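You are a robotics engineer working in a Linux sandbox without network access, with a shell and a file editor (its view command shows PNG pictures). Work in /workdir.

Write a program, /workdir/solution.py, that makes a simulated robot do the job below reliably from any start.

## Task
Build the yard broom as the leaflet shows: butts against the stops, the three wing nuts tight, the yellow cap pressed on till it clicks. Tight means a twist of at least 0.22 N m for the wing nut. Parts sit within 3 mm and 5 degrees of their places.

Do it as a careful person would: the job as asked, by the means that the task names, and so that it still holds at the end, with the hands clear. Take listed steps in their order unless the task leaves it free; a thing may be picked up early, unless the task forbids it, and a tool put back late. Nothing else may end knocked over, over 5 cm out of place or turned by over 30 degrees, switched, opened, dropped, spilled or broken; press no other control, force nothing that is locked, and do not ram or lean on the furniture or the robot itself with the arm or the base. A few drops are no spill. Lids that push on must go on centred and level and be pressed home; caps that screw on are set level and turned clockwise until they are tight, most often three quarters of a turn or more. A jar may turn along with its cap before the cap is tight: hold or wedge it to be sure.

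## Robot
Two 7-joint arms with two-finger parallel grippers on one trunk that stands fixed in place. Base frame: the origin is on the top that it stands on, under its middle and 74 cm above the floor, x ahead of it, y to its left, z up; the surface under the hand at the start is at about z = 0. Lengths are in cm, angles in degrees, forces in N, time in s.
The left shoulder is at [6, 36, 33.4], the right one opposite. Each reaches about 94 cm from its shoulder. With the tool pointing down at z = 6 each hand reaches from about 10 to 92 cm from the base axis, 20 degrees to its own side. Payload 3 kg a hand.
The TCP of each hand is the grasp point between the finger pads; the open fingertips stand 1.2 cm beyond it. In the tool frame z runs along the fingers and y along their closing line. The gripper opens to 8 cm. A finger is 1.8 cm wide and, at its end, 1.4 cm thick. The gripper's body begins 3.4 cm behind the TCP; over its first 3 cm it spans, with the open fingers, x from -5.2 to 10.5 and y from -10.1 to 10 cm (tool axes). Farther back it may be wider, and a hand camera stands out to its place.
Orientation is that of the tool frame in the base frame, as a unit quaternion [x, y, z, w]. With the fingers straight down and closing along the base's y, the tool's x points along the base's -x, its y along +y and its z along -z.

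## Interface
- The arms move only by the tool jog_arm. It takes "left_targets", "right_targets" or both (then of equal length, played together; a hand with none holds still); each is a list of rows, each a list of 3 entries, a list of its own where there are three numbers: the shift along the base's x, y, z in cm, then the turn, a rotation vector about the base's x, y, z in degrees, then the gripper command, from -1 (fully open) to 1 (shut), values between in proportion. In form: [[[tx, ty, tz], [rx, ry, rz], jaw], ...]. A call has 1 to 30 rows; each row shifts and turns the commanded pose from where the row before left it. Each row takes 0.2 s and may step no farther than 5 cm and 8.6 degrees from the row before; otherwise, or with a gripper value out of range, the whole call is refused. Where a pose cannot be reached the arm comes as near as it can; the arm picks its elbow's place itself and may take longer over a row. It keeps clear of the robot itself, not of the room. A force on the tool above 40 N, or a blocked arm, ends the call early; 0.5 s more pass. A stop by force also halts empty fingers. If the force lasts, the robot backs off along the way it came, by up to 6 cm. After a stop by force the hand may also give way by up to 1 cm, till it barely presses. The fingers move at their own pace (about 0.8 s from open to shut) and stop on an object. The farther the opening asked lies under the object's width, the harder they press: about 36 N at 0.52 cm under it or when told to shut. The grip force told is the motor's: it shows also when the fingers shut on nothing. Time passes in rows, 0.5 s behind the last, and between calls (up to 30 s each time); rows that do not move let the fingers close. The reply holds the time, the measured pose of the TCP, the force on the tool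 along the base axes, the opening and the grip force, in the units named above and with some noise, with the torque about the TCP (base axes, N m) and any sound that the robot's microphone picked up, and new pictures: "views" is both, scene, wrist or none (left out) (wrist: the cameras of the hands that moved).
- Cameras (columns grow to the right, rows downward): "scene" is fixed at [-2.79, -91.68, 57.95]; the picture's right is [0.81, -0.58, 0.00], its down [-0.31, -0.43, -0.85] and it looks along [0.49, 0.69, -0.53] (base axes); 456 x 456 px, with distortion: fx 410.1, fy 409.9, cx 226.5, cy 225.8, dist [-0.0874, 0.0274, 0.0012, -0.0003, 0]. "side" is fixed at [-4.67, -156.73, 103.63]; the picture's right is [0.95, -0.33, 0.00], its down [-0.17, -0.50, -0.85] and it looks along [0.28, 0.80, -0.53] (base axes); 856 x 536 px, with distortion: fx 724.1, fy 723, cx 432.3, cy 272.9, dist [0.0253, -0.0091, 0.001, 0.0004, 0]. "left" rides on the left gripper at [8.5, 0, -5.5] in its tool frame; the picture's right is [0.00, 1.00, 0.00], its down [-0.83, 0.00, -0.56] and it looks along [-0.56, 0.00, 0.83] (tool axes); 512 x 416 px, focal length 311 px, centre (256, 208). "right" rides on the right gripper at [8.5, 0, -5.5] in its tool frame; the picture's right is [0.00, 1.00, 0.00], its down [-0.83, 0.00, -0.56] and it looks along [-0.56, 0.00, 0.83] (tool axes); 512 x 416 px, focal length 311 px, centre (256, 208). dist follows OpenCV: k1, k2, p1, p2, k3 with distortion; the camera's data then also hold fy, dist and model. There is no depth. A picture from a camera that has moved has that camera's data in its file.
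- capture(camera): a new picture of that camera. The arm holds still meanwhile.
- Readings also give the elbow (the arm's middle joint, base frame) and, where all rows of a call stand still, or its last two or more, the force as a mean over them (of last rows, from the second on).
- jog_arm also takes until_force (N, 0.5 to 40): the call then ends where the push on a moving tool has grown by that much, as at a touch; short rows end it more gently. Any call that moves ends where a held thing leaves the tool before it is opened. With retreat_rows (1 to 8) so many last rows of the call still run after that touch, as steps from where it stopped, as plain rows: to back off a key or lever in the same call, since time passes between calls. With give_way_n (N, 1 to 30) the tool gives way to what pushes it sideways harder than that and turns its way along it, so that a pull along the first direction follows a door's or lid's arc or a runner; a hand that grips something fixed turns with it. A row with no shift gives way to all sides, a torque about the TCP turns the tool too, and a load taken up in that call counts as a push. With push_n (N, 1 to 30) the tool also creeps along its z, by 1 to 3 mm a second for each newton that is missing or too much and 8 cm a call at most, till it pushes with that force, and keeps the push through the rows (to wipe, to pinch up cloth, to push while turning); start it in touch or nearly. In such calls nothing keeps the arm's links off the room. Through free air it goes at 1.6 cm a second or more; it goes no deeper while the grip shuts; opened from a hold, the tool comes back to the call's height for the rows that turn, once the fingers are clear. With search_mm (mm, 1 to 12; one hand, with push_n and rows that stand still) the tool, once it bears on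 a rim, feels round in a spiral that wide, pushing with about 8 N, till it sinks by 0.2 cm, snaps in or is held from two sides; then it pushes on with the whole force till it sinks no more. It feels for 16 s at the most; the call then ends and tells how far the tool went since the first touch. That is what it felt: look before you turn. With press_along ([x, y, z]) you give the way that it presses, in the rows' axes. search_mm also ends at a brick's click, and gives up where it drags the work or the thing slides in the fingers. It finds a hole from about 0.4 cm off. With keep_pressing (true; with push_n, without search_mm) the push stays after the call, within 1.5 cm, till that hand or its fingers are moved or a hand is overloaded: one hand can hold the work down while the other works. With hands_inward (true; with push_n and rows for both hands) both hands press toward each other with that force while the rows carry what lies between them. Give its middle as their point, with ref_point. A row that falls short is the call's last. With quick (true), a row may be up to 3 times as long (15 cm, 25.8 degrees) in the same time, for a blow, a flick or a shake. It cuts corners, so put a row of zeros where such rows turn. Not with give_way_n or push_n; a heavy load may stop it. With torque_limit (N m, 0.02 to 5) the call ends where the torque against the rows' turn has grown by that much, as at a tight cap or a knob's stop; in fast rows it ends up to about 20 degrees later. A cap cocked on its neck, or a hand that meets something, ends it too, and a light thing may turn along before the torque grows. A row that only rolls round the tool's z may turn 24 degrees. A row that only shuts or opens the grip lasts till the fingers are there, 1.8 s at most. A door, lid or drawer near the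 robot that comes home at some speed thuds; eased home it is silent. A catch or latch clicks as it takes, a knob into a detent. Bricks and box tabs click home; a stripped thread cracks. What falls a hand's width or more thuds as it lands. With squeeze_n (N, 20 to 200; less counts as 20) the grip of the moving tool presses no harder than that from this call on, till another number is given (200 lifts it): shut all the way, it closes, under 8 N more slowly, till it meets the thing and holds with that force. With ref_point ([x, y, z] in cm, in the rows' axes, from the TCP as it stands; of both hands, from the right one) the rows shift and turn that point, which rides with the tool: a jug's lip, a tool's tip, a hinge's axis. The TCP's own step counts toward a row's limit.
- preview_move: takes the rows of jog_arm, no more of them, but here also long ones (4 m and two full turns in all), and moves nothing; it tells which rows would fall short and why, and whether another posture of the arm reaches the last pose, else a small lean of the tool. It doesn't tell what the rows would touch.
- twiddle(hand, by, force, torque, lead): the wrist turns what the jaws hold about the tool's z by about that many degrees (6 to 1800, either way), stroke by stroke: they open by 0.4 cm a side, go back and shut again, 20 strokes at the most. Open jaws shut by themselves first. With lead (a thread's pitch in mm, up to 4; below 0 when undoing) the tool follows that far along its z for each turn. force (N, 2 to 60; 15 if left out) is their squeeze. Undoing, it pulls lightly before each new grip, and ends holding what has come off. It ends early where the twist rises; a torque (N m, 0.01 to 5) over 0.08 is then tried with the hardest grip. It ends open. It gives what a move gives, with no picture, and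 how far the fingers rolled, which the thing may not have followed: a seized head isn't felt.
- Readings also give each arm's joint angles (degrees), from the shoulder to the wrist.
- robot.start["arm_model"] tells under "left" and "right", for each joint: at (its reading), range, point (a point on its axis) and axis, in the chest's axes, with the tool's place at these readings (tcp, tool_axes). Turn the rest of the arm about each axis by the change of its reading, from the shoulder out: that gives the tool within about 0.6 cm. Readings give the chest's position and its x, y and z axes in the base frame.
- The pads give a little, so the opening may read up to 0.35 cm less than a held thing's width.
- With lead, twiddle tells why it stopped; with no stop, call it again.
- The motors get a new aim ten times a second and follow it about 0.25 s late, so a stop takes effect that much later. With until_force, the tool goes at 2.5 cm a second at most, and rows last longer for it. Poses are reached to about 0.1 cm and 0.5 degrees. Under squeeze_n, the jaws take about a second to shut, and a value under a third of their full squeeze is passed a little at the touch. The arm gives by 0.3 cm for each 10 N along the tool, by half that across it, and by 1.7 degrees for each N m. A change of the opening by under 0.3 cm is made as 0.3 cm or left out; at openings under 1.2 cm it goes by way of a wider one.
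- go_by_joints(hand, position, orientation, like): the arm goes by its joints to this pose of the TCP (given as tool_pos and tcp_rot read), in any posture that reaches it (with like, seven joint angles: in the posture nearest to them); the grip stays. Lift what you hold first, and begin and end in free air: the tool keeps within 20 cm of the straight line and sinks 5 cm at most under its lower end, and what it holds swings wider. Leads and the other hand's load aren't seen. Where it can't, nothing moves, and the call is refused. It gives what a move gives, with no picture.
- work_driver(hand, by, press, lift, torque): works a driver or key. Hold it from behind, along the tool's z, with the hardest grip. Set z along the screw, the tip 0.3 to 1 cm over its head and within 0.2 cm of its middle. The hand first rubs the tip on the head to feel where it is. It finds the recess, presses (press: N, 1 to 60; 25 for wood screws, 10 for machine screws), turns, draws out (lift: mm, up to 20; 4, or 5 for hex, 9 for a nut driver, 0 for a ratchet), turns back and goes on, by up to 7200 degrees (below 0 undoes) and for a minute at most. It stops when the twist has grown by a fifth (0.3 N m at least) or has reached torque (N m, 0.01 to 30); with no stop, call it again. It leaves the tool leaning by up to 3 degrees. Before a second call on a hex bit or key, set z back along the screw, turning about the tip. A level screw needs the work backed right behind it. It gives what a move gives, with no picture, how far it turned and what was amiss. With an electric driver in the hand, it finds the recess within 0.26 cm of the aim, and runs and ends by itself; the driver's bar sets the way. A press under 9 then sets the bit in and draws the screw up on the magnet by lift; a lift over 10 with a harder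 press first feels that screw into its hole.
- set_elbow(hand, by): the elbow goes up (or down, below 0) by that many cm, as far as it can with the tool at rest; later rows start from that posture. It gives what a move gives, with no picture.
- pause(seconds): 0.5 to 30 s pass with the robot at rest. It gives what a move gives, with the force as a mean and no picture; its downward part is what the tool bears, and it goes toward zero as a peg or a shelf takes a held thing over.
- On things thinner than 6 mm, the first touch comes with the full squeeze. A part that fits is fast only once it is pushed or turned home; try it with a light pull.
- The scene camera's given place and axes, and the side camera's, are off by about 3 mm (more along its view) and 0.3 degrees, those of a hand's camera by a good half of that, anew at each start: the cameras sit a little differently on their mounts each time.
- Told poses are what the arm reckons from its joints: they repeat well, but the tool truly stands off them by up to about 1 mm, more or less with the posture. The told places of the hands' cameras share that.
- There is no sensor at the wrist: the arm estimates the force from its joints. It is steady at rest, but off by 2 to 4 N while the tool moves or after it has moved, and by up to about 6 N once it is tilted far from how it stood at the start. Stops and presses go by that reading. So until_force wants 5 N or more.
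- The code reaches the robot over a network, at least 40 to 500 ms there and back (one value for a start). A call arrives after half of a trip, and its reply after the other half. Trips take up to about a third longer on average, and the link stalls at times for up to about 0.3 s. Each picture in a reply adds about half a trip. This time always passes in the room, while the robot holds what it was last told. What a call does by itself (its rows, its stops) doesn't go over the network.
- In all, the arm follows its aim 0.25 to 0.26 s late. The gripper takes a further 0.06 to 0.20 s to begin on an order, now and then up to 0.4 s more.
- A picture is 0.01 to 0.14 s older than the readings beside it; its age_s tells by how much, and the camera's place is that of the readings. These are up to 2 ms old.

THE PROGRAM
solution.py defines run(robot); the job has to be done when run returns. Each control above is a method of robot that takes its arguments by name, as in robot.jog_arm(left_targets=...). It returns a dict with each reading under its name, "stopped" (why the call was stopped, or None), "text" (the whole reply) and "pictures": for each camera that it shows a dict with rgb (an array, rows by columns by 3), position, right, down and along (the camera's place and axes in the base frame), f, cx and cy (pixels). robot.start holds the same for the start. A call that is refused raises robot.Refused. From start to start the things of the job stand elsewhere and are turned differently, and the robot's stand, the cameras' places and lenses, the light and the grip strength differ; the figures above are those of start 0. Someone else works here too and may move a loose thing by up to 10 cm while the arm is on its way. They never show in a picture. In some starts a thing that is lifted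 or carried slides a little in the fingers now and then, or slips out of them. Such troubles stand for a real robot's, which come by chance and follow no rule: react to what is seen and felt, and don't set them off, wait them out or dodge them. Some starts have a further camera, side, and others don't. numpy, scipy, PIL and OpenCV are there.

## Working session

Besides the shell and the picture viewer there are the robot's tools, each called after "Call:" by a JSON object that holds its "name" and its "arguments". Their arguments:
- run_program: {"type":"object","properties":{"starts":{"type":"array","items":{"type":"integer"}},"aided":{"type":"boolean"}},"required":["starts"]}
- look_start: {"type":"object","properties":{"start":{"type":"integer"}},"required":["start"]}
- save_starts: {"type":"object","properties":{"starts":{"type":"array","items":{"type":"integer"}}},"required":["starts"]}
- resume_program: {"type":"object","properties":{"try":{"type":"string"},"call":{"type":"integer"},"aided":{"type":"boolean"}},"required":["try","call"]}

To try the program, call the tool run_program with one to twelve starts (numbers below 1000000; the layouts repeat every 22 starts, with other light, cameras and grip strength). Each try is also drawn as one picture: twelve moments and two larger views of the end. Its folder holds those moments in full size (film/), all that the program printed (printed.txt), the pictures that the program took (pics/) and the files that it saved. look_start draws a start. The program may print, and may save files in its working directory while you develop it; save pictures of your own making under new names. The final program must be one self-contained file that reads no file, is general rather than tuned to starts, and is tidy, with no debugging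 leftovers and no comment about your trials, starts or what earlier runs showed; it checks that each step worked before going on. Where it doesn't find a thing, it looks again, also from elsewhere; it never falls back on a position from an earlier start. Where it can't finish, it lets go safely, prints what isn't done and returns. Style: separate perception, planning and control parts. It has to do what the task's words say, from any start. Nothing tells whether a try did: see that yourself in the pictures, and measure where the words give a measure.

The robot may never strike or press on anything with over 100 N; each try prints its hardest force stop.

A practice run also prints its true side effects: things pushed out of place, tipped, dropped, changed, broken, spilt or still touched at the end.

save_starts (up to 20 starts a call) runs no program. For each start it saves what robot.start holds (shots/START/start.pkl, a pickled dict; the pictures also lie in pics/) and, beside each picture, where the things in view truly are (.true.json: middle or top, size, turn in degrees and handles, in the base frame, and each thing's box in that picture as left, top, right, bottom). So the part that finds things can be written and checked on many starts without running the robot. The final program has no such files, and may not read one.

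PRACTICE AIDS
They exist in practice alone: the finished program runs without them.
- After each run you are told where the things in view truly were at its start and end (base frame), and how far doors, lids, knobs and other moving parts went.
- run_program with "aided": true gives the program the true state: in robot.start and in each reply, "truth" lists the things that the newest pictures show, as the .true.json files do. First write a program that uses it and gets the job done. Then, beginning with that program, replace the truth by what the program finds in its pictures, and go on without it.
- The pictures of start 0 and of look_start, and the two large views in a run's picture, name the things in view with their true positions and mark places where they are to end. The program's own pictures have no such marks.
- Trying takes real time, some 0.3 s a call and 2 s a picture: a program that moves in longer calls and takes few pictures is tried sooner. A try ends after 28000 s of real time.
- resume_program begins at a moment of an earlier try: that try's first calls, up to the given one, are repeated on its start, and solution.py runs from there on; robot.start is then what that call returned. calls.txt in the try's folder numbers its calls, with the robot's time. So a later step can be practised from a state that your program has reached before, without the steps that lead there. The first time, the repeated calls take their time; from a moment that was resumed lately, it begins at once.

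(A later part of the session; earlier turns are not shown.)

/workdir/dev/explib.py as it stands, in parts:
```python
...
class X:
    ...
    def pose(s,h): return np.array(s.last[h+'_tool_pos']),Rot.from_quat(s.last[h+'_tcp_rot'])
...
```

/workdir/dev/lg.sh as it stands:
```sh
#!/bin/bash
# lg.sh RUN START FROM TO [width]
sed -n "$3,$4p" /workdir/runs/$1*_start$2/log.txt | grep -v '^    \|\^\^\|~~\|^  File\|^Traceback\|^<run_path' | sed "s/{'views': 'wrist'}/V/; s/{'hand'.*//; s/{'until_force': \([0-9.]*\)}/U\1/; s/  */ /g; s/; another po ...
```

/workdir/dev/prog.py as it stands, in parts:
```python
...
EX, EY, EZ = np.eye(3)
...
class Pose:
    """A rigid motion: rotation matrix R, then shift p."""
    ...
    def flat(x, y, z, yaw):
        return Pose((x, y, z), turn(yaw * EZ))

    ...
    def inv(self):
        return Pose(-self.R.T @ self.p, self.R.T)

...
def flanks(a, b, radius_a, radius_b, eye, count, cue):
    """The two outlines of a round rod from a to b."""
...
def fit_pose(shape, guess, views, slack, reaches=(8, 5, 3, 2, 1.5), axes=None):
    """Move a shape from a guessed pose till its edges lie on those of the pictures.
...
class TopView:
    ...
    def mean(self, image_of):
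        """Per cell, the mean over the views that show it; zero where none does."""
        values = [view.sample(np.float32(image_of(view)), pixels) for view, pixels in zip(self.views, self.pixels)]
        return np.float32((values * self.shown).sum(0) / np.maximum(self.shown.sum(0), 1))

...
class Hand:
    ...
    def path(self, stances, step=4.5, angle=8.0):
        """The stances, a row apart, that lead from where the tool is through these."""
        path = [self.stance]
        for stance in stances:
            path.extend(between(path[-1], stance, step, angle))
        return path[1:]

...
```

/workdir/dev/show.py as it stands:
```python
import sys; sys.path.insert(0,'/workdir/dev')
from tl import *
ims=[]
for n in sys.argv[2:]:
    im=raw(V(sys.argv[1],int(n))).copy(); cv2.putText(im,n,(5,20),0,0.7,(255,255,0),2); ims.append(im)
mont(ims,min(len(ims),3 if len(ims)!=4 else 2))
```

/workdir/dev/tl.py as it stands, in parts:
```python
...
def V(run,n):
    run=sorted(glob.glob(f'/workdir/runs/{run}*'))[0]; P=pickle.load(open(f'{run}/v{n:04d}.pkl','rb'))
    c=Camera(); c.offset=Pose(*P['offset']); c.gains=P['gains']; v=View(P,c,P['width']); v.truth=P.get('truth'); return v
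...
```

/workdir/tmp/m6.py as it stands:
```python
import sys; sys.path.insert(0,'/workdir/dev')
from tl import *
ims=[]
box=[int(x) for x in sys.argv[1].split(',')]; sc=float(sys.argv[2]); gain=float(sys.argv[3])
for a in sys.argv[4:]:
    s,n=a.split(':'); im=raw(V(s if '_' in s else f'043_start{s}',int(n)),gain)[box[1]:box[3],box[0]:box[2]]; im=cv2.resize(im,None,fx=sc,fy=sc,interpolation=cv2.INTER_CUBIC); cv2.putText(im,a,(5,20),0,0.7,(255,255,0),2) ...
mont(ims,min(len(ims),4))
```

```bash
cd /workdir; cat > tmp/g1.py <<'E'
import sys; sys.path.insert(0,'/workdir/dev')
from tl import *
def rodfit(v,x0,x1,r,cue,z0):
    # rod along tool x between x0..x1
    shape=lambda eye: flanks((x0,0,0),(x1,0,0),r,r,eye,20,cue)
    best=None
    for dy in (-0.1,0,0.1):
      for dz in (-0.2,0,0.2):
        g=v.tool@Pose((0,dy,z0+dz))
        ft=fit_pose(shape,g,[v],(0,0.3,0.5,0,0,0),(9,6,4,3,2,1.5))
        if best is None or ft.share>best.share: best=ft
    p=v.tool.inv()(best.pose.p)
    return f'y {p[1]:+.3f} z {p[2]:+.3f} s{best.share:.2f}'
for s,n in [(58,594),(58,596),(59,922),(62,783),(62,785),(65,652),(65,654),(70,659),(74,630),(64,685)]:
    v=V(f'043_start{s}',n)
    print(s,n,'toolz %.2f'%v.tool.p[2],'spigot',rodfit(v,6.5,8.5,1.0,'warm',0),'| grip front',rodfit(v,4.6,5.8,1.45,'dark',0),'| mid',rodfit(v,1.5,4.6,1.45,'dark',0))
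E
python3 tmp/g1.py
```

```text
58 594 toolz 1.63 spigot y -0.096 z +0.487 s1.00 | grip front y +0.005 z -0.119 s1.00 | mid y -0.005 z -0.089 s0.80
58 596 toolz 2.23 spigot y -0.111 z +0.538 s1.00 | grip front y -0.007 z -0.125 s1.00 | mid y -0.005 z -0.090 s0.76
59 922 toolz 1.68 spigot y -0.112 z +0.466 s0.95 | grip front y +0.007 z +0.039 s0.97 | mid y +0.006 z +0.074 s0.93
62 783 toolz 1.60 spigot y -0.069 z +0.656 s1.00 | grip front y -0.012 z -0.109 s1.00 | mid y -0.006 z -0.081 s0.84
62 785 toolz 2.10 spigot y -0.064 z +0.615 s1.00 | grip front y +0.006 z -0.114 s1.00 | mid y +0.007 z -0.098 s0.96
65 652 toolz 1.55 spigot y -0.083 z +0.453 s0.78 | grip front y +0.016 z -0.154 s0.95 | mid y +0.021 z -0.133 s0.75
65 654 toolz 2.54 spigot y -0.071 z +0.520 s0.93 | grip front y +0.018 z -0.183 s1.00 | mid y +0.022 z -0.154 s0.78
70 659 toolz 1.66 spigot y -0.044 z +0.710 s1.00 | grip front y +0.032 z -0.054 s0.97 | mid y +0.038 z -0.025 s0.80
74 630 toolz 1.51 spigot y +0.104 z +0.394 s1.00 | grip front y +0.029 z -0.215 s1.00 | mid y +0.022 z -0.164 s0.73
64 685 toolz 2.07 spigot y +0.155 z +0.247 s0.79 | grip front y +0.011 z -0.282 s0.93 | mid y +0.020 z -0.225 s0.65
```

```bash
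cd /workdir; cat > tmp/g2.py <<'E'
import sys; sys.path.insert(0,'/workdir/dev')
from tl import *
def side(v,pose,x0,x1,r,sgn):
    shape=lambda eye: [flanks((x0,0,0),(x1,0,0),r,r,eye,14,'warm')[sgn]]
    ft=fit_pose(shape,pose,[v],(0,0.5,0,0,0,0),(9,6,4,3,2,1.5))
    return pose.inv()(ft.pose.p)[1],ft.share
def scan(v,pose,xs):
    out=[]
    for x in xs:
        r=1.0 if x>=20 else 1.2
        (a,sa),(b,sb)=side(v,pose,x,x+1,r,0),side(v,pose,x,x+1,r,1)
        out.append(f'{x}:{r+(a-b)/2:.3f}/{r-(a-b)/2:.3f}' if min(sa,sb)>.6 else f'{x}:-')
    print(' '.join(out))
v=V('043_start58',608); h=Pose.flat(43.47,49.52,1.65,78.4)@Pose(-33*EX); scan(v,h,[20.5,22,24,26,28,30,31,31.7])
v=V('043_start58',605); scan(v,h,[20.5,22,24,26,28,30,31,31.7])
E
python3 tmp/g2.py; python3 tmp/m6.py 150,0,350,220 3.6 2.5 58:588 58:594 64:685
```

```text
20.5:1.030/0.970 22:1.032/0.968 24:1.042/0.958 26:1.046/0.954 28:1.006/0.994 30:1.006/0.994 31:1.019/0.981 31.7:1.020/0.980
20.5:- 22:- 24:1.034/0.966 26:1.031/0.969 28:1.036/0.964 30:1.048/0.952 31:1.061/0.939 31.7:1.066/0.934
```

View /workdir/tmp/m.png

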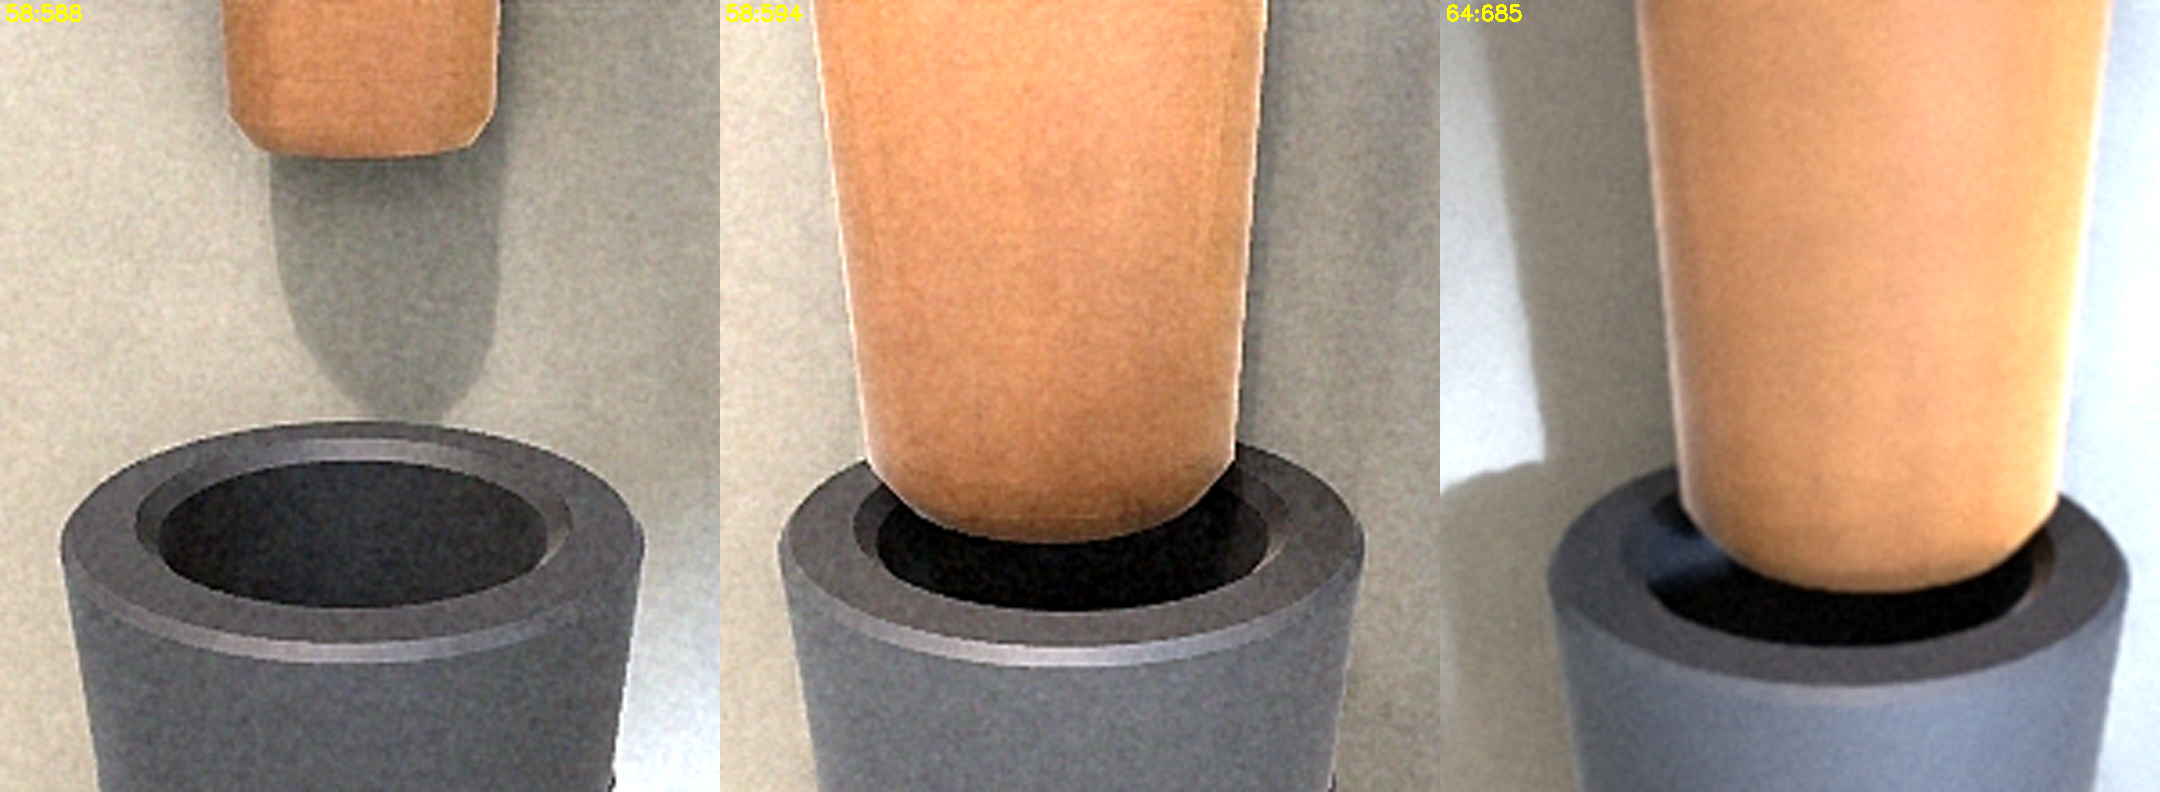

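```bash
cd /workdir; cat > tmp/g3.py <<'E'
import sys; sys.path.insert(0,'/workdir/dev')
from tl import *
def centre_plane(v,pose,x0,x1,r):
    ys=[]
    for sgn in (0,1):
        shape=lambda eye: [flanks((x0,0,0),(x1,0,0),r,r,eye,20,'warm')[sgn]]
        ft=fit_pose(shape,pose,[v],(0,0.5,0,0,0,0),(12,9,6,4,3,2,1.5)); ys.append(pose.inv()(ft.pose.p)[1])
    e=pose.inv()(v.eye.p); return e, np.mean(ys), (ys[0]-ys[1])/2, ft.share
def tri(run,ns,h,x0,x1):
    A=[];b=[]
    for n in ns:
        e,y,d,s=centre_plane(V(run,n),h,x0,x1,1.0)
        k=(e[1]-y)/e[2]; A.append([1,-k]); b.append(y); print('   ',n,'eye',e,'y %.3f dr %.3f s %.2f'%(y,d,s))
    print(run,x0,x1,'y,z =',np.linalg.lstsq(np.array(A),np.array(b),rcond=None)[0]+(0,h.p[2]))
h=Pose.flat(43.47,49.52,1.65,78.4)@Pose(-33*EX)
tri('043_start58',(605,608),h,29.5,32.3); tri('043_start58',(605,608),h,24,27)
E
python3 tmp/g3.py; grep -n "^spigot" -B1 runs/043_start70/log.txt | grep -v "^--" | cut -c1-130 | sed -n 1,12p; grep -n "^spigot\|^to go\|^on handle" runs/033_start3/log.txt runs/03[4-9]*/log.txt 2>/dev/null | cut -c1-170 | head
```

```text
    605 eye [30.467  0.048 18.313] y -0.065 dr 0.054 s 1.00
    608 eye [19.902  0.183 12.622] y -0.000 dr 0.013 s 1.00
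043_start58 29.5 32.3 y,z = [-0.113 -6.136]
    605 eye [30.467  0.048 18.313] y -0.070 dr 0.031 s 1.00
    608 eye [19.902  0.183 12.622] y -0.086 dr 0.043 s 1.00
043_start58 24 27 y,z = [-0.063  2.689]
924-  #653 1135.2 L1 [38.09 56.13  5.27] [94.5  0.2 -0. ] F[1.1 0.  1. ] Mz-0.01 w2.88 e-15 {'views': 'wrist'}  
925:spigot (38.66,49.11,1.65 y94.2 t0.0,0.0) -> (38.31,49.12,1.65 y94.8 t-0.0,0.0) 0.56 0.64 in head (1.14,-0.01,1.65 y0.8 t-0.0,0
957-  #671 1177.3 L1 [42.45 49.42 12.01] [ 55.6 -19.8   0.2] F[-0.4  1.5 -1. ] Mz-0.05 w7.98 e-1 {'views': 'wrist'}  
958:spigot (38.63,47.59,1.65 y94.8 t-0.0,0.0) -> (38.72,47.50,1.64 y94.7 t-0.0,-0.0) 1.0 1.0 in head (1.04,-0.01,1.65 y0.7 t-0.0,-
1014-  #699 1226.0 L1 [43.22 49.08 11.91] [ 49.6 -20.2  -0.2] F[0.6 1.5 0. ] Mz-0.08 w7.98 e1 {'views': 'wrist'}  
1015:spigot (39.05,47.60,1.64 y94.3 t-0.0,-0.0) -> (38.74,47.51,1.61 y94.8 t-0.1,0.0) 0.88 1.0 in head (0.98,-0.01,1.65 y1.2 t-0.1
1068-  #729 1279.8 L1 [42.91 49.06 11.9 ] [ 49.8 -20.2  -0. ] F[-0.2  0.5  1.6] Mz-0.16 w7.98 e1 {'views': 'wrist'}  
1069:spigot (38.70,47.52,1.61 y94.9 t-0.1,0.0) -> (38.73,47.54,1.59 y94.8 t-0.1,0.0) 0.83 1.0 in head (0.99,-0.01,1.65 y1.2 t-0.1,
1122-  #759 1332.7 L1 [42.84 49.04 11.99] [ 50.3 -19.8   0.3] F[-1.3  0.1 -1.6] Mz-0.08 w7.98 e1 {'views': 'wrist'}  
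1123:spigot (38.71,47.56,1.59 y94.8 t-0.1,0.0) -> (38.76,47.54,1.56 y94.8 t-0.2,0.0) 0.88 1.0 in head (0.97,-0.01,1.65 y1.1 t-0.2,
1175-  #788 1383.5 L1 [42.99 49.1  11.94] [ 50.2 -20.2  -0.1] F[ 0.4  0.5 -0.4] Mz-0.07 w7.98 e1 {'views': 'wrist'}  
1176:spigot (38.76,47.54,1.56 y94.7 t-0.2,0.0) -> (38.79,47.55,1.53 y94.7 t-0.2,0.0) 0.86 1.0 in head (0.99,-0.01,1.65 y1.0 t-0.2,
runs/036_start25/log.txt:898:spigot (40.09,49.66,1.65 y91.6 t0.0,0.0) -> (40.13,49.51,1.60 y91.5 t-0.1,-0.0) 0.71 28
runs/036_start25/log.txt:904:spigot (40.13,49.51,1.60 y91.5 t-0.1,-0.0) -> (40.11,49.51,1.55 y91.6 t-0.2,0.0) 0.9 42
runs/036_start25/log.txt:957:spigot (40.11,49.51,1.55 y91.6 t-0.2,0.0) -> (40.01,49.32,1.55 y91.7 t-0.2,0.0) 0.88 42
runs/036_start26/log.txt:1334:spigot (40.35,49.42,1.65 y91.3 t0.0,0.0) -> (40.55,49.54,1.56 y91.0 t-0.2,-0.0) 0.53 34
runs/036_start26/log.txt:1342:spigot (40.55,49.54,1.56 y91.0 t-0.2,-0.0) -> (40.59,49.58,1.51 y90.9 t-0.2,-0.0) 0.88 42
runs/036_start26/log.txt:1349:spigot (40.59,49.58,1.51 y90.9 t-0.2,-0.0) -> (40.59,49.57,1.48 y90.9 t-0.3,-0.0) 0.86 42
runs/036_start26/log.txt:1356:spigot (40.59,49.57,1.48 y90.9 t-0.3,-0.0) -> (40.60,49.54,1.49 y90.9 t-0.3,-0.0) 0.78 40
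runs/036_start26/log.txt:1409:spigot (40.60,49.54,1.49 y90.9 t-0.3,-0.0) -> (40.54,49.31,1.55 y91.0 t-0.2,-0.0) 0.88 42
runs/036_start26/log.txt:1436:spigot (40.43,49.10,1.65 y91.3 t0.0,0.0) -> (40.56,49.14,1.57 y91.1 t-0.1,-0.0) 0.71 42
runs/036_start26/log.txt:1442:spigot (40.56,49.14,1.57 y91.1 t-0.1,-0.0) -> (40.52,50.19,1.57 y91.1 t-0.1,-0.0) 0.45 31
```

```bash
cd /workdir; bash dev/lg.sh 043 61 940 1010 150 | grep -v "^right_\|^left\|^chest\|^the left\|^stopped"; 
```

```text
 #638 1055.9 R1 [45.26 12.56 4.63] [-168.6 -0.4 -0.5] F[ 1.4 1.4 -1.6] Mz0.16 w1.97 e-2 
width 1.97 expected 2.0
 #639 1056.7 L1 [36.52 51.74 5.25] [102.9 -0. 0. ] F[-3.2 -0.5 2.1] Mz-0.03 w2.73 e-7 
 #640 1057.5 L1 [36.5 51.74 5.25] [102.9 0. 0.2] F[-3. -0.4 2.1] Mz-0.02 w2.73 e-7 V 
spigot (37.10,49.45,1.64 y102.7 t-0.0,0.0) -> (37.11,49.15,1.63 y102.8 t-0.0,0.0) 0.36 0.67 in head (0.60,-0.03,1.65 y1.1 t-0.0,0.0)
 #641 1058.5 L1 [36.21 52.71 6.18] [102.9 0. 0.2] F[-3.6 1. 1.2] Mz-0.06 w2.73 e-6 
 #642 1059.3 L1 [36.25 52.7 6.2 ] [102.9 0. 0.2] F[-4.1 0.5 0.8] Mz-0.07 w2.73 e-6 V 
spigot (37.10,49.45,1.64 y102.7 t-0.0,0.0) -> (37.03,49.26,1.58 y102.8 t-0.1,0.0) 0.52 0.64 in head (0.73,-0.03,1.65 y1.2 t-0.1,0.0)
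 #643 1060.2 L1 [36.25 52.7 6.2 ] [102.9 0. 0.2] F[-4.2 0.5 0.8] Mz-0.07 w2.73 e-6 V 
in hand cap [-0.07 0.01 0.08] [-0. 0.79 0.01] 1.0 1.0
 #644 1062.0 L5 [36.58 50.97 2.36] [102.9 0.5 -0.2] F[-0.9 1.1 1.5] Mz0.14 w2.73 e-8 
 #645 1063.4 L4 [36.53 50.99 1.78] [102.9 0.5 -0.2] F[-0.4 1.2 2.4] Mz0.09 w2.73 e-8 U6.0 
 #646 1065.8 L15 [36.6 50.52 1.8 ] [103. 0.8 -0.3] F[-1.5 0.3 2.4] Mz-0.01 w2.73 e-8 U8.0 stopped in row 9 (left hand): the force on the tool changed 
 #647 1067.1 L7 [36.58 50.46 1.79] [103. 0.8 -0.3] F[-2.6 1.2 1.5] Mz-0.03 w2.73 e-8 U8.0 stopped in row 4 (left hand): the force on the tool changed 
blocked -0.12844658081396432 about the tool's z of: [340.0, -100.0]
 #648 1067.9 L1 [36.57 50.47 1.79] [103. 0.8 -0.3] F[-2.7 1.2 1.5] Mz-0.03 w2.73 e-8 V 
 #649 1073.4 L2 [37.04 48.43 1.73] [102.8 1.8 -0.4] F[-1.1 3. -1. ] Mz0.01 w2.73 e-8 {'push_n': 12, 'search_mm': 3, 'press_along': [0.2223404638145456
searched 1.9785044584884801 31.8, -136.9]
 #650 1074.2 L1 [37.03 48.43 1.73] [102.8 1.8 -0.4] F[-1.1 3. -1. ] Mz0.01 w2.73 e-8 V 
 #651 1075.3 L2 [37.01 48.32 1.74] [102.9 1.8 -0.5] F[-2. 5.7 0.1] Mz-0.02 w2.73 e-8 U10 
pushed -0.08112608767956431 [-2. 5.7 0.1] None
 #652 1077.2 L1 [37.01 48.33 1.74] [102.8 1.7 -0.5] F[-0.3 0.5 0.7] Mz-0.02 w4.21 e-8 
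 #653 1079.7 L4 [37.05 48.01 8.68] [102.8 1.7 -0.4] F[-2. 0.1 0.1] Mz-0.19 w4.21 e-19 
 #655 1083.6 go_by_joints L0 [37.05 48. 8.71] [102.8 1.5 -0.3] F[-3.6 0.8 2.2] Mz-0.25 w4.21 e0 
 #656 1085.8 L8 [40.53 51.18 11.94] [ 62.8 -19.9 0. ] F[-0.9 -0.2 0.2] Mz-0.06 w7.99 e-1 
 #657 1086.6 L1 [40.54 51.17 11.94] [ 62.9 -19.9 -0. ] F[-0.9 -0.4 0.3] Mz-0.06 w7.99 e-1 V 
on handle cap (1.84,0.08,0.00 y0.0 t0.0,-0.0) 0.23 0.41
TROUBLE the cap is not on the handle
 #658 1087.5 L1 [40.54 51.17 11.94] [ 62.9 -19.9 -0. ] F[-1. -0.3 0.2] Mz-0.06 w7.99 e-1 
 #659 1088.3 L1 [40.54 51.17 11.94] [ 62.9 -19.9 -0. ] F[-1. -0.2 0.2] Mz-0.06 w7.99 e-1 
 #660 1089.8 L4 [41.14 52.38 18.72] [ 62.9 -19.9 -0.1] F[-1. -1. -0.9] Mz-0.21 w7.99 e0 
 #661 1090.6 R1 [45.45 12.05 4.63] [-168.5 -0.4 -0.3] F[ 0.3 -0.3 -0.1] Mz0.29 w1.97 e-2 
 #662 1091.6 R1 [45.44 12.06 4.63] [-168.5 -0.4 -0.3] F[ 0.1 1.3 -0.7] Mz0.24 w3.19 e-2 
 #663 1093.0 R4 [45.42 12.06 11.65] [-168.5 -0.4 -0.3] F[ 0.6 -0.3 -1.6] Mz0.2 w3.19 e-2 
 #665 1099.8 R26 [ 31.35 -41.78 37.21] [12. 0.3 0.2] F[ 0.9 1.4 -2. ] Mz0.16 w3.19 e-4 
 #666 1102.3 R9 [ 26.6 -60.5 41.97] [-50.1 -0.4 -0.5] F[ 0.8 1. -1.1] Mz0.13 w3.19 e-7 
 #668 1103.8 L4 [40.45 54.81 27.96] [ 62.9 -19.8 -0.2] F[ 0.1 -0.3 1.3] Mz-0.19 w7.99 e2 
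 #669 1104.7 L1 [40.46 54.8 27.94] [ 62.9 -19.9 -0.1] F[ 0.1 -0.4 1.3] Mz-0.18 w7.99 e2 V 
found cap (36.48,47.71,1.40 y106.7 t0.0,0.0)
NEXT cap left DRAG [ 35.84 49.84 4. -163.3 -0. 0. ] [ 34.69 53.68 4. -163.3 -0. 0. ] (35.33,51.54,1.40 y106.7 t0.0,0.0)
 #671 1111.8 L26 [36.44 50.53 13.35] [-132.3 -3. 0.2] F[-1.4 0.3 2.2] Mz-0.13 w0.0 e5 
 #672 1113.7 go_by_joints L0 [36.49 50.54 13.32] [-132.1 -3. 0.2] F[0.2 0.4 1.5] Mz-0.04 w0.0 e0 
 #673 1115.3 L5 [35.69 49.79 11.02] [-163.7 0.3 -0. ] F[-1.6 -0.4 1.7] Mz0.06 w0.0 e1 
 #674 1116.4 L2 [35.68 49.74 7.07] [-163.2 -0.4 -0.1] F[-2.3 -0.1 1.2] Mz0.05 w0.0 e-0 
 #675 1122.0 L28 [35.82 49.76 4. ] [-163.2 -0.4 -0.1] F[-3.2 0.8 1.5] Mz-0.07 w0.0 e-1 U8.0 stopped in row 25 (left hand): the force on the tool chang
 #676 1123.3 L7 [35.74 49.76 3.99] [-163.2 -0.4 -0.1] F[-2.3 0.8 2. ] Mz-0.11 w0.0 e-1 U8.0 stopped in row 3 (left hand): the force on the tool change
 #677 1126.9 L15 [34.53 53.64 3.12] [-163.2 -0.4 -0.1] F[-2.7 -0.3 0.6] Mz-0.01 w0.0 e-0 {'push_n': 6} 
```

```bash
cd /workdir; python3 dev/show.py 043_start61 640 642 648 650 657 669
```

```text
(no output)
```

View /workdir/tmp/m.png

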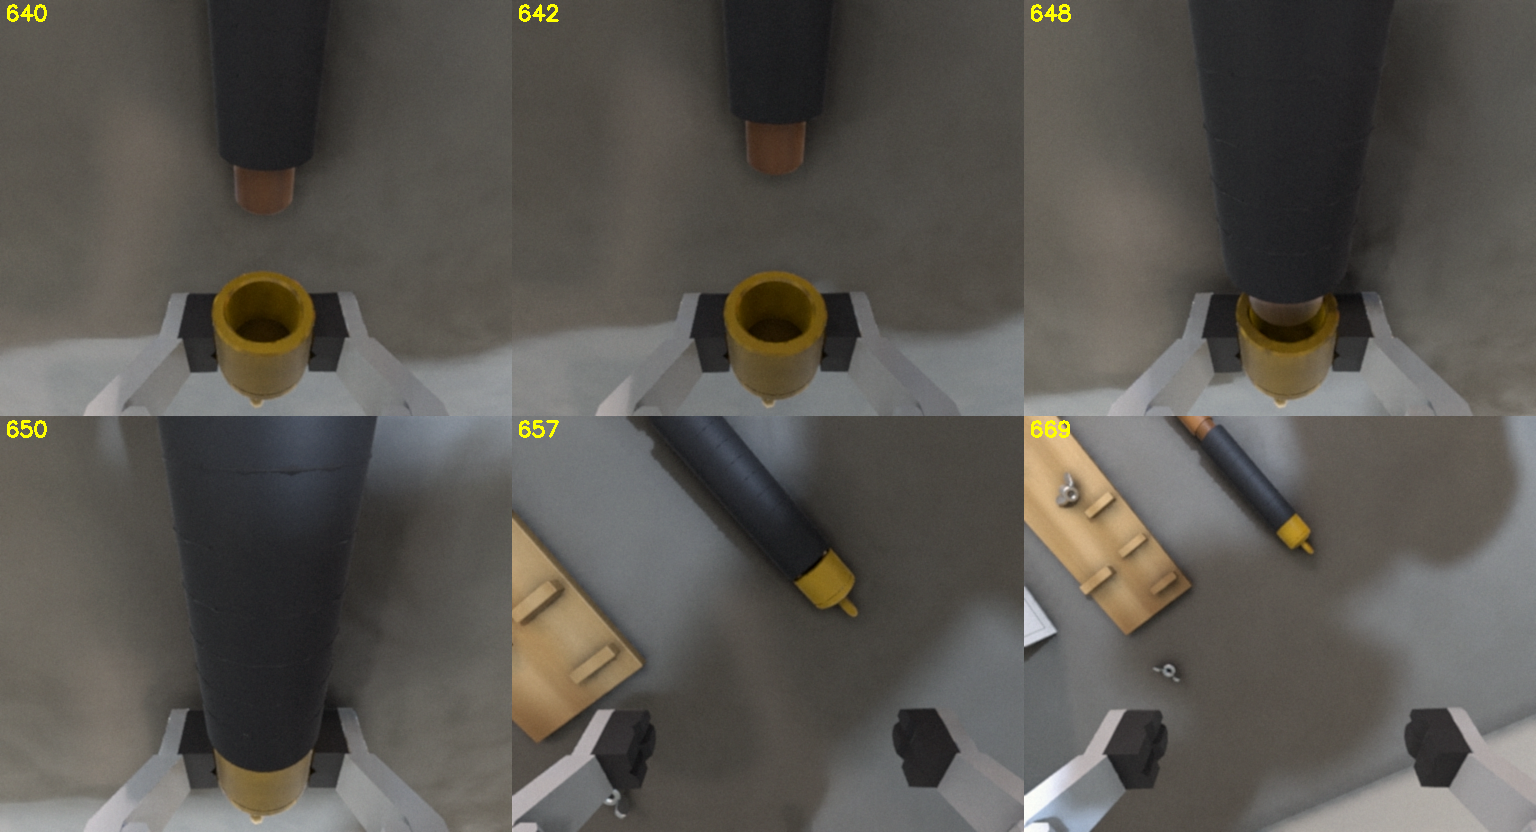

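```bash
cd /workdir; grep -n "^NEXT\|^TROUBLE\|^site" runs/043_start73/log.txt | cut -c1-190; bash dev/lg.sh 043 73 462 545 170 | grep -v "^refit\|^SEATS\|^width\|^in hand"
```

```text
111:site (31.00,-2.00,0.00 y-66.0 t0.0,0.0) -5.4 0.0
142:site (32.00,10.00,0.00 y78.0 t0.0,0.0) -5.3 0.7
172:site (33.00,12.00,0.00 y62.0 t0.0,0.0) -5.1 0.3
175:NEXT grip right aside [ 10.45 -11.38   9.    45.   -55.    -0.  ] [ 66.53 -34.     2.54  -0.    28.     0.  ] (75.46,-34.00,1.44 y180.0 t7.0,44.6)
203:NEXT handle left aside [37.93 -3.27  1.51 -0.23 -0.    0.  ] [69.99 42.    1.58 89.77 -0.    0.  ] (69.93,26.00,1.28 y89.8 t0.0,0.0)
231:NEXT shell right IN [32.62 16.57  1.92  1.09 -0.    0.  ] [ 31.94  -4.1    1.92 114.    -0.     0.  ] (31.00,-2.00,0.00 y-66.0 t0.0,0.0)
254:NEXT bundle right IN [ 50.66 -29.3    1.78 -90.16   1.     0.  ] [ 33.7   16.4    2.1  105.98  -0.     0.  ] (38.10,1.01,1.50 y106.0 t0.0,0.0)
282:NEXT bundle right IN [ 59.93 -32.44   1.78 -84.92   1.     0.02] [ 30.99  15.56   2.1  108.16  -0.     0.  ] (35.97,0.36,1.50 y108.2 t0.0,0.0)
309:NEXT bundle left aside [ 31.59 -29.29   1.78 -89.68   1.    -0.01] [ 54.07 -20.24   2.08 -74.68  -0.     0.  ] (49.84,-4.81,1.48 y-74.7 t0.0,0.0)
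335:NEXT bundle right IN [ 54.05 -20.19   1.78 -75.33   1.     0.  ] [ 28.31  14.61   2.1  110.49  -0.     0.  ] (33.91,-0.37,1.50 y110.5 t0.0,0.0)
369:NEXT bundle left IN [ 45.96 -29.29   1.78 -89.64   1.    -0.01] [  25.63   13.56    2.1  -247.12   -0.      0.  ] (31.85,-1.18,1.50 y112.9 t0.0,0.0)
412:NEXT bundle left IN [ 41.07 -26.84   1.73 -90.34   1.     0.01] [  24.03   10.04    2.1  -244.98   -0.      0.  ] (29.74,-2.20,1.50 y115.0 t0.0,0.0)
455:NEXT bundle left IN [ 36.4  -26.8    1.74 -89.68   1.    -0.01] [  21.57    8.79    2.1  -242.64   -0.      0.  ] (27.78,-3.20,1.50 y117.4 t0.0,0.0)
474:TROUBLE the left hand has no clear way
503:NEXT bundle left aside [ 23.93 -18.76   1.63 -87.77   1.    -0.04] [ 49.68 -19.76   2.08 -87.77  -0.     0.  ] (49.39,-12.26,1.48 y-87.8 t0.0,0.0)
523:NEXT bundle right IN [ 49.95 -28.18   1.78 -88.02   1.     0.  ] [ 20.43  11.01   2.1  117.36  -0.     0.  ] (27.78,-3.20,1.50 y117.4 t0.0,0.0)
542:TROUBLE the right hand has no clear way
572:NEXT bundle right IN [ 50.05 -25.7    1.73 -87.36   1.     0.  ] [ 21.57   8.79   2.1  117.36  -0.     0.  ] (27.78,-3.20,1.50 y117.4 t0.0,0.0)
583:TROUBLE the right hand has no clear way
611:TROUBLE the bundle cannot be moved
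635:NEXT bundle right IN [ 50.29 -27.85   1.78 -87.63   1.     0.  ] [ 20.43  11.01   2.1  117.36  -0.     0.  ] (27.78,-3.20,1.50 y117.4 t0.0,0.0)
646:TROUBLE the right hand has no clear way
674:NEXT bundle right IN [ 50.12 -25.6    1.73 -87.43   1.     0.  ] [ 21.57   8.79   2.1  117.36  -0.     0.  ] (27.78,-3.20,1.50 y117.4 t0.0,0.0)
685:TROUBLE the right hand has no clear way
 #309 521.3 L3 [ 34.12 -11.97 10.06] [-120.3 -4.6 0.1] F[ 2.3 0.3 -1.2] Mz0.19 w3.26 e-2 
 #310 522.6 L3 [ 35.87 -16.6 9. ] [-97.5 -0.5 0.1] F[ 2.5 -0.9 1.7] Mz0.4 w3.26 e-3 
 #311 523.7 L2 [ 36.46 -18.09 8.63] [-90. 1.1 0. ] F[2.6 0.1 0.8] Mz0.21 w3.26 e-3 
 #312 524.8 L1 [ 36.45 -18.08 8.63] [-90. 1.1 0. ] F[2.5 0.1 0.8] Mz0.22 w3.26 e-3 V 
 #313 526.5 L3 [ 36.43 -26.92 4.77] [-90. 1.1 -0.1] F[ 0.7 0. -0.3] Mz0.03 w3.26 e-3 
 #314 529.0 L9 [ 36.46 -26.97 1.73] [-90. 1.1 0. ] F[1. 0.2 0.6] Mz0.12 w3.26 e-3 U8.0 
 #315 530.2 L1 [ 36.46 -26.97 1.73] [-90. 1.1 0. ] F[0.9 0.1 0.6] Mz0.11 w1.85 e-3 
 #316 531.1 L1 [ 36.46 -26.97 1.73] [-90. 1.1 0. ] F[1. 0.1 0.5] Mz0.12 w1.85 e-3 V 
 #317 532.8 L4 [ 36.41 -26.92 8.8 ] [-90. 1.1 0. ] F[2.1 0.4 0.1] Mz0.03 w1.85 e-3 
TROUBLE the left hand has no clear way
 #318 534.7 L1 [ 36.42 -26.93 8.77] [-90. 1.1 0. ] F[2. 0.4 0.1] Mz0.02 w1.85 e-3 
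 #319 536.2 L4 [ 36.46 -26.8 15.69] [-90. 0.9 -0.1] F[ 2.5 -0.1 0. ] Mz-0.07 w1.85 e-3 
 #320 537.1 R1 [ 26.68 -60.55 41.95] [-49.9 -0.1 -0. ] F[ 0.6 0.8 -0.3] Mz-0.01 w7.96 e3 
 #321 538.0 R1 [ 26.68 -60.55 41.94] [-49.9 -0.1 -0. ] F[ 0.6 0.7 -0.3] Mz-0.03 w7.96 e3 
 #323 539.6 L3 [ 36.42 -26.98 8.9 ] [-90. 1.1 0. ] F[ 2. -0.1 0.2] Mz0.18 w1.85 e-3 
 #324 540.5 L1 [ 36.37 -26.9 8.69] [-90. 1.1 0. ] F[ 2. -0.1 0.1] Mz0.21 w1.85 e-3 
 #325 541.9 L3 [ 36.49 -26.97 3.26] [-89.5 1.1 -0. ] F[2. 0.2 0.8] Mz0.07 w1.85 e-3 
 #326 544.0 L7 [ 36.49 -26.91 1.71] [-89.5 1.1 -0. ] F[ 2.2 -0.3 1.1] Mz0.29 w1.85 e-3 U6.0 
 #327 545.1 L1 [ 36.49 -26.91 1.72] [-89.5 1.1 -0. ] F[ 2.4 -0.3 1.2] Mz0.29 w3.34 e-3 
 #328 546.7 L4 [ 36.43 -26.82 8.73] [-89.5 1.1 -0. ] F[ 1.2 -1.5 -0.4] Mz0.21 w3.34 e-3 
 #329 547.6 L1 [ 36.44 -26.84 8.73] [-89.5 1.1 -0. ] F[ 1.1 -1.2 0. ] Mz0.23 w3.34 e-3 V 
NEXT bundle left aside [ 23.93 -18.76 1.63 -87.77 1. -0.04] [ 49.68 -19.76 2.08 -87.77 -0. 0. ] (49.39,-12.26,1.48 y-87.8 t0.0,0.0)
 #331 550.5 L3 [ 30.26 -22.69 8.72] [-88.9 0.7 0.4] F[ 2.3 -0.7 -0.5] Mz0.18 w3.04 e-4 
 #332 551.9 L3 [ 24.06 -18.5 8.64] [-87.9 1. -0.4] F[ 1.8 -0.9 0. ] Mz0.2 w3.04 e-3 
 #333 552.8 L1 [ 24.08 -18.52 8.63] [-88.1 1. -0.5] F[ 1.8 -0.9 0.1] Mz0.21 w3.04 e-3 V 
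 #334 554.1 L2 [ 23.94 -18.93 4.69] [-87.6 0.9 0.1] F[1.5 0.4 0.5] Mz0.07 w3.04 e-3 
 #335 556.6 L9 [ 23.92 -19. 1.63] [-87.4 0.9 0.1] F[ 1.2 -0.3 0.6] Mz0.03 w3.04 e-4 U8.0 
 #336 557.7 L1 [ 23.92 -19. 1.62] [-87.6 0.9 0.1] F[ 1.2 -0.2 0.5] Mz0.01 w1.72 e-4 
 #337 559.2 L4 [ 23.91 -18.94 8.62] [-87.6 0.8 -0. ] F[ 2.3 0. -0.1] Mz-0.01 w1.72 e-3 
 #339 560.8 L3 [ 30.34 -19.15 8.75] [-87.6 0.7 -0.1] F[ 1.5 -0.4 -0.3] Mz0.06 w1.72 e-4 
 #340 562.1 L3 [ 40.12 -19.36 8.87] [-87.7 0.6 0.1] F[ 1.2 -0.4 0.1] Mz-0.09 w1.72 e-4 
 #341 563.5 L3 [ 49.8 -19.65 9.11] [-87.9 0.1 0.1] F[ 1.6 -1. -0.5] Mz0.24 w1.72 e-4 
 #342 564.4 L1 [ 49.77 -19.61 9.1 ] [-87.7 0.1 0.2] F[ 1.9 -1.2 -0.3] Mz0.25 w1.72 e-4 
 #343 565.7 L3 [ 49.7 -19.65 3.51] [-87.7 -0.3 0. ] F[ 2.5 -0.2 0.2] Mz0.26 w1.72 e-4 
 #344 567.8 L7 [ 49.76 -19.64 2.18] [-87.9 -0.2 0.1] F[ 1.1 -0.6 0. ] Mz0.33 w1.72 e-4 U6.0 
 #345 569.0 L1 [ 49.76 -19.64 2.18] [-87.7 -0.3 0. ] F[ 1.2 -0.4 0.1] Mz0.33 w3.1 e-4 
 #346 570.5 L4 [ 49.77 -19.74 9.13] [-87.9 -0.2 0.1] F[ 1.3 0. -0.9] Mz0.04 w3.1 e-4 
 #347 571.4 L1 [ 49.79 -19.73 9.1 ] [-87.7 -0.3 0. ] F[ 1.2 0.1 -0.6] Mz-0.03 w3.1 e-4 V 
NEXT bundle right IN [ 49.95 -28.18 1.78 -88.02 1. 0. ] [ 20.43 11.01 2.1 117.36 -0. 0. ] (27.78,-3.20,1.50 y117.4 t0.0,0.0)
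 #349 573.1 L3 [ 48.01 -11.35 13.22] [-74.3 0.1 -0.1] F[ 1.8 -0.8 -0.5] Mz0.09 w3.1 e-4 
 #350 574.5 L3 [45.58 1.13 19.43] [-54.1 -0.5 -0.1] F[ 3. -1.4 -0.2] Mz0.17 w3.1 e-2 
 #351 576.3 go_by_joints L0 [45.55 1.09 19.45] [-54.3 -0.6 -0.1] F[1.4 0.1 0.2] Mz0.03 w3.1 e-0 
 #352 577.6 L3 [42.95 13.69 25.5 ] [-33.7 0.1 0.1] F[2.1 0.6 0.9] Mz0.27 w3.1 e1 
 #353 578.9 L3 [40.48 26.17 31.78] [-13.6 -0.1 -0.7] F[ 2.4 -0.6 -0.5] Mz0.19 w3.1 e4 
 #354 580.2 L3 [37.82 38.64 37.85] [6.5 0. 0.3] F[ 2.8 -0.2 -0.6] Mz0.14 w3.1 e7 
 #355 581.6 L3 [36.25 47.04 41.97] [19.9 0.2 -0. ] F[ 2.3 -0.4 -0.7] Mz0.24 w3.1 e10 
 #357 586.4 R15 [ 49.55 -17.09 8.72] [-88.1 1. 0.1] F[0.8 0.6 1.2] Mz0.09 w3.37 e15 
 #358 591.8 go_by_joints R0 [ 49.6 -17.08 8.76] [-88.2 1. 0.1] F[ 0.2 2.1 -0.8] Mz0.17 w3.37 e7 
 #359 592.7 R1 [ 49.6 -17.05 8.76] [-88.2 1. 0.1] F[ 0.2 2. -0.6] Mz0.16 w3.37 e7 V 
 #360 594.4 R4 [ 50.13 -28.11 4.74] [-87.7 1.1 0.2] F[ 0.6 -0.7 1.3] Mz0.15 w3.37 e8 
 #361 596.9 R9 [ 50.09 -28.16 1.9 ] [-87.7 1.1 0.2] F[2.3 1.1 0.8] Mz-0.08 w3.37 e8 U8.0 
 #362 598.0 R1 [ 50.09 -28.16 1.9 ] [-87.7 1. 0.1] F[2.1 1.2 0.8] Mz-0.09 w1.98 e8 
 #363 598.9 R1 [ 50.09 -28.16 1.9 ] [-87.7 1.1 0.2] F[2.5 1.1 0.8] Mz-0.08 w1.98 e8 V 
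 #364 600.5 R4 [ 50.09 -28.01 8.94] [-87.7 1. 0.1] F[ 1.3 2. -1.9] Mz-0.03 w1.98 e6 
TROUBLE the right hand has no clear way
```

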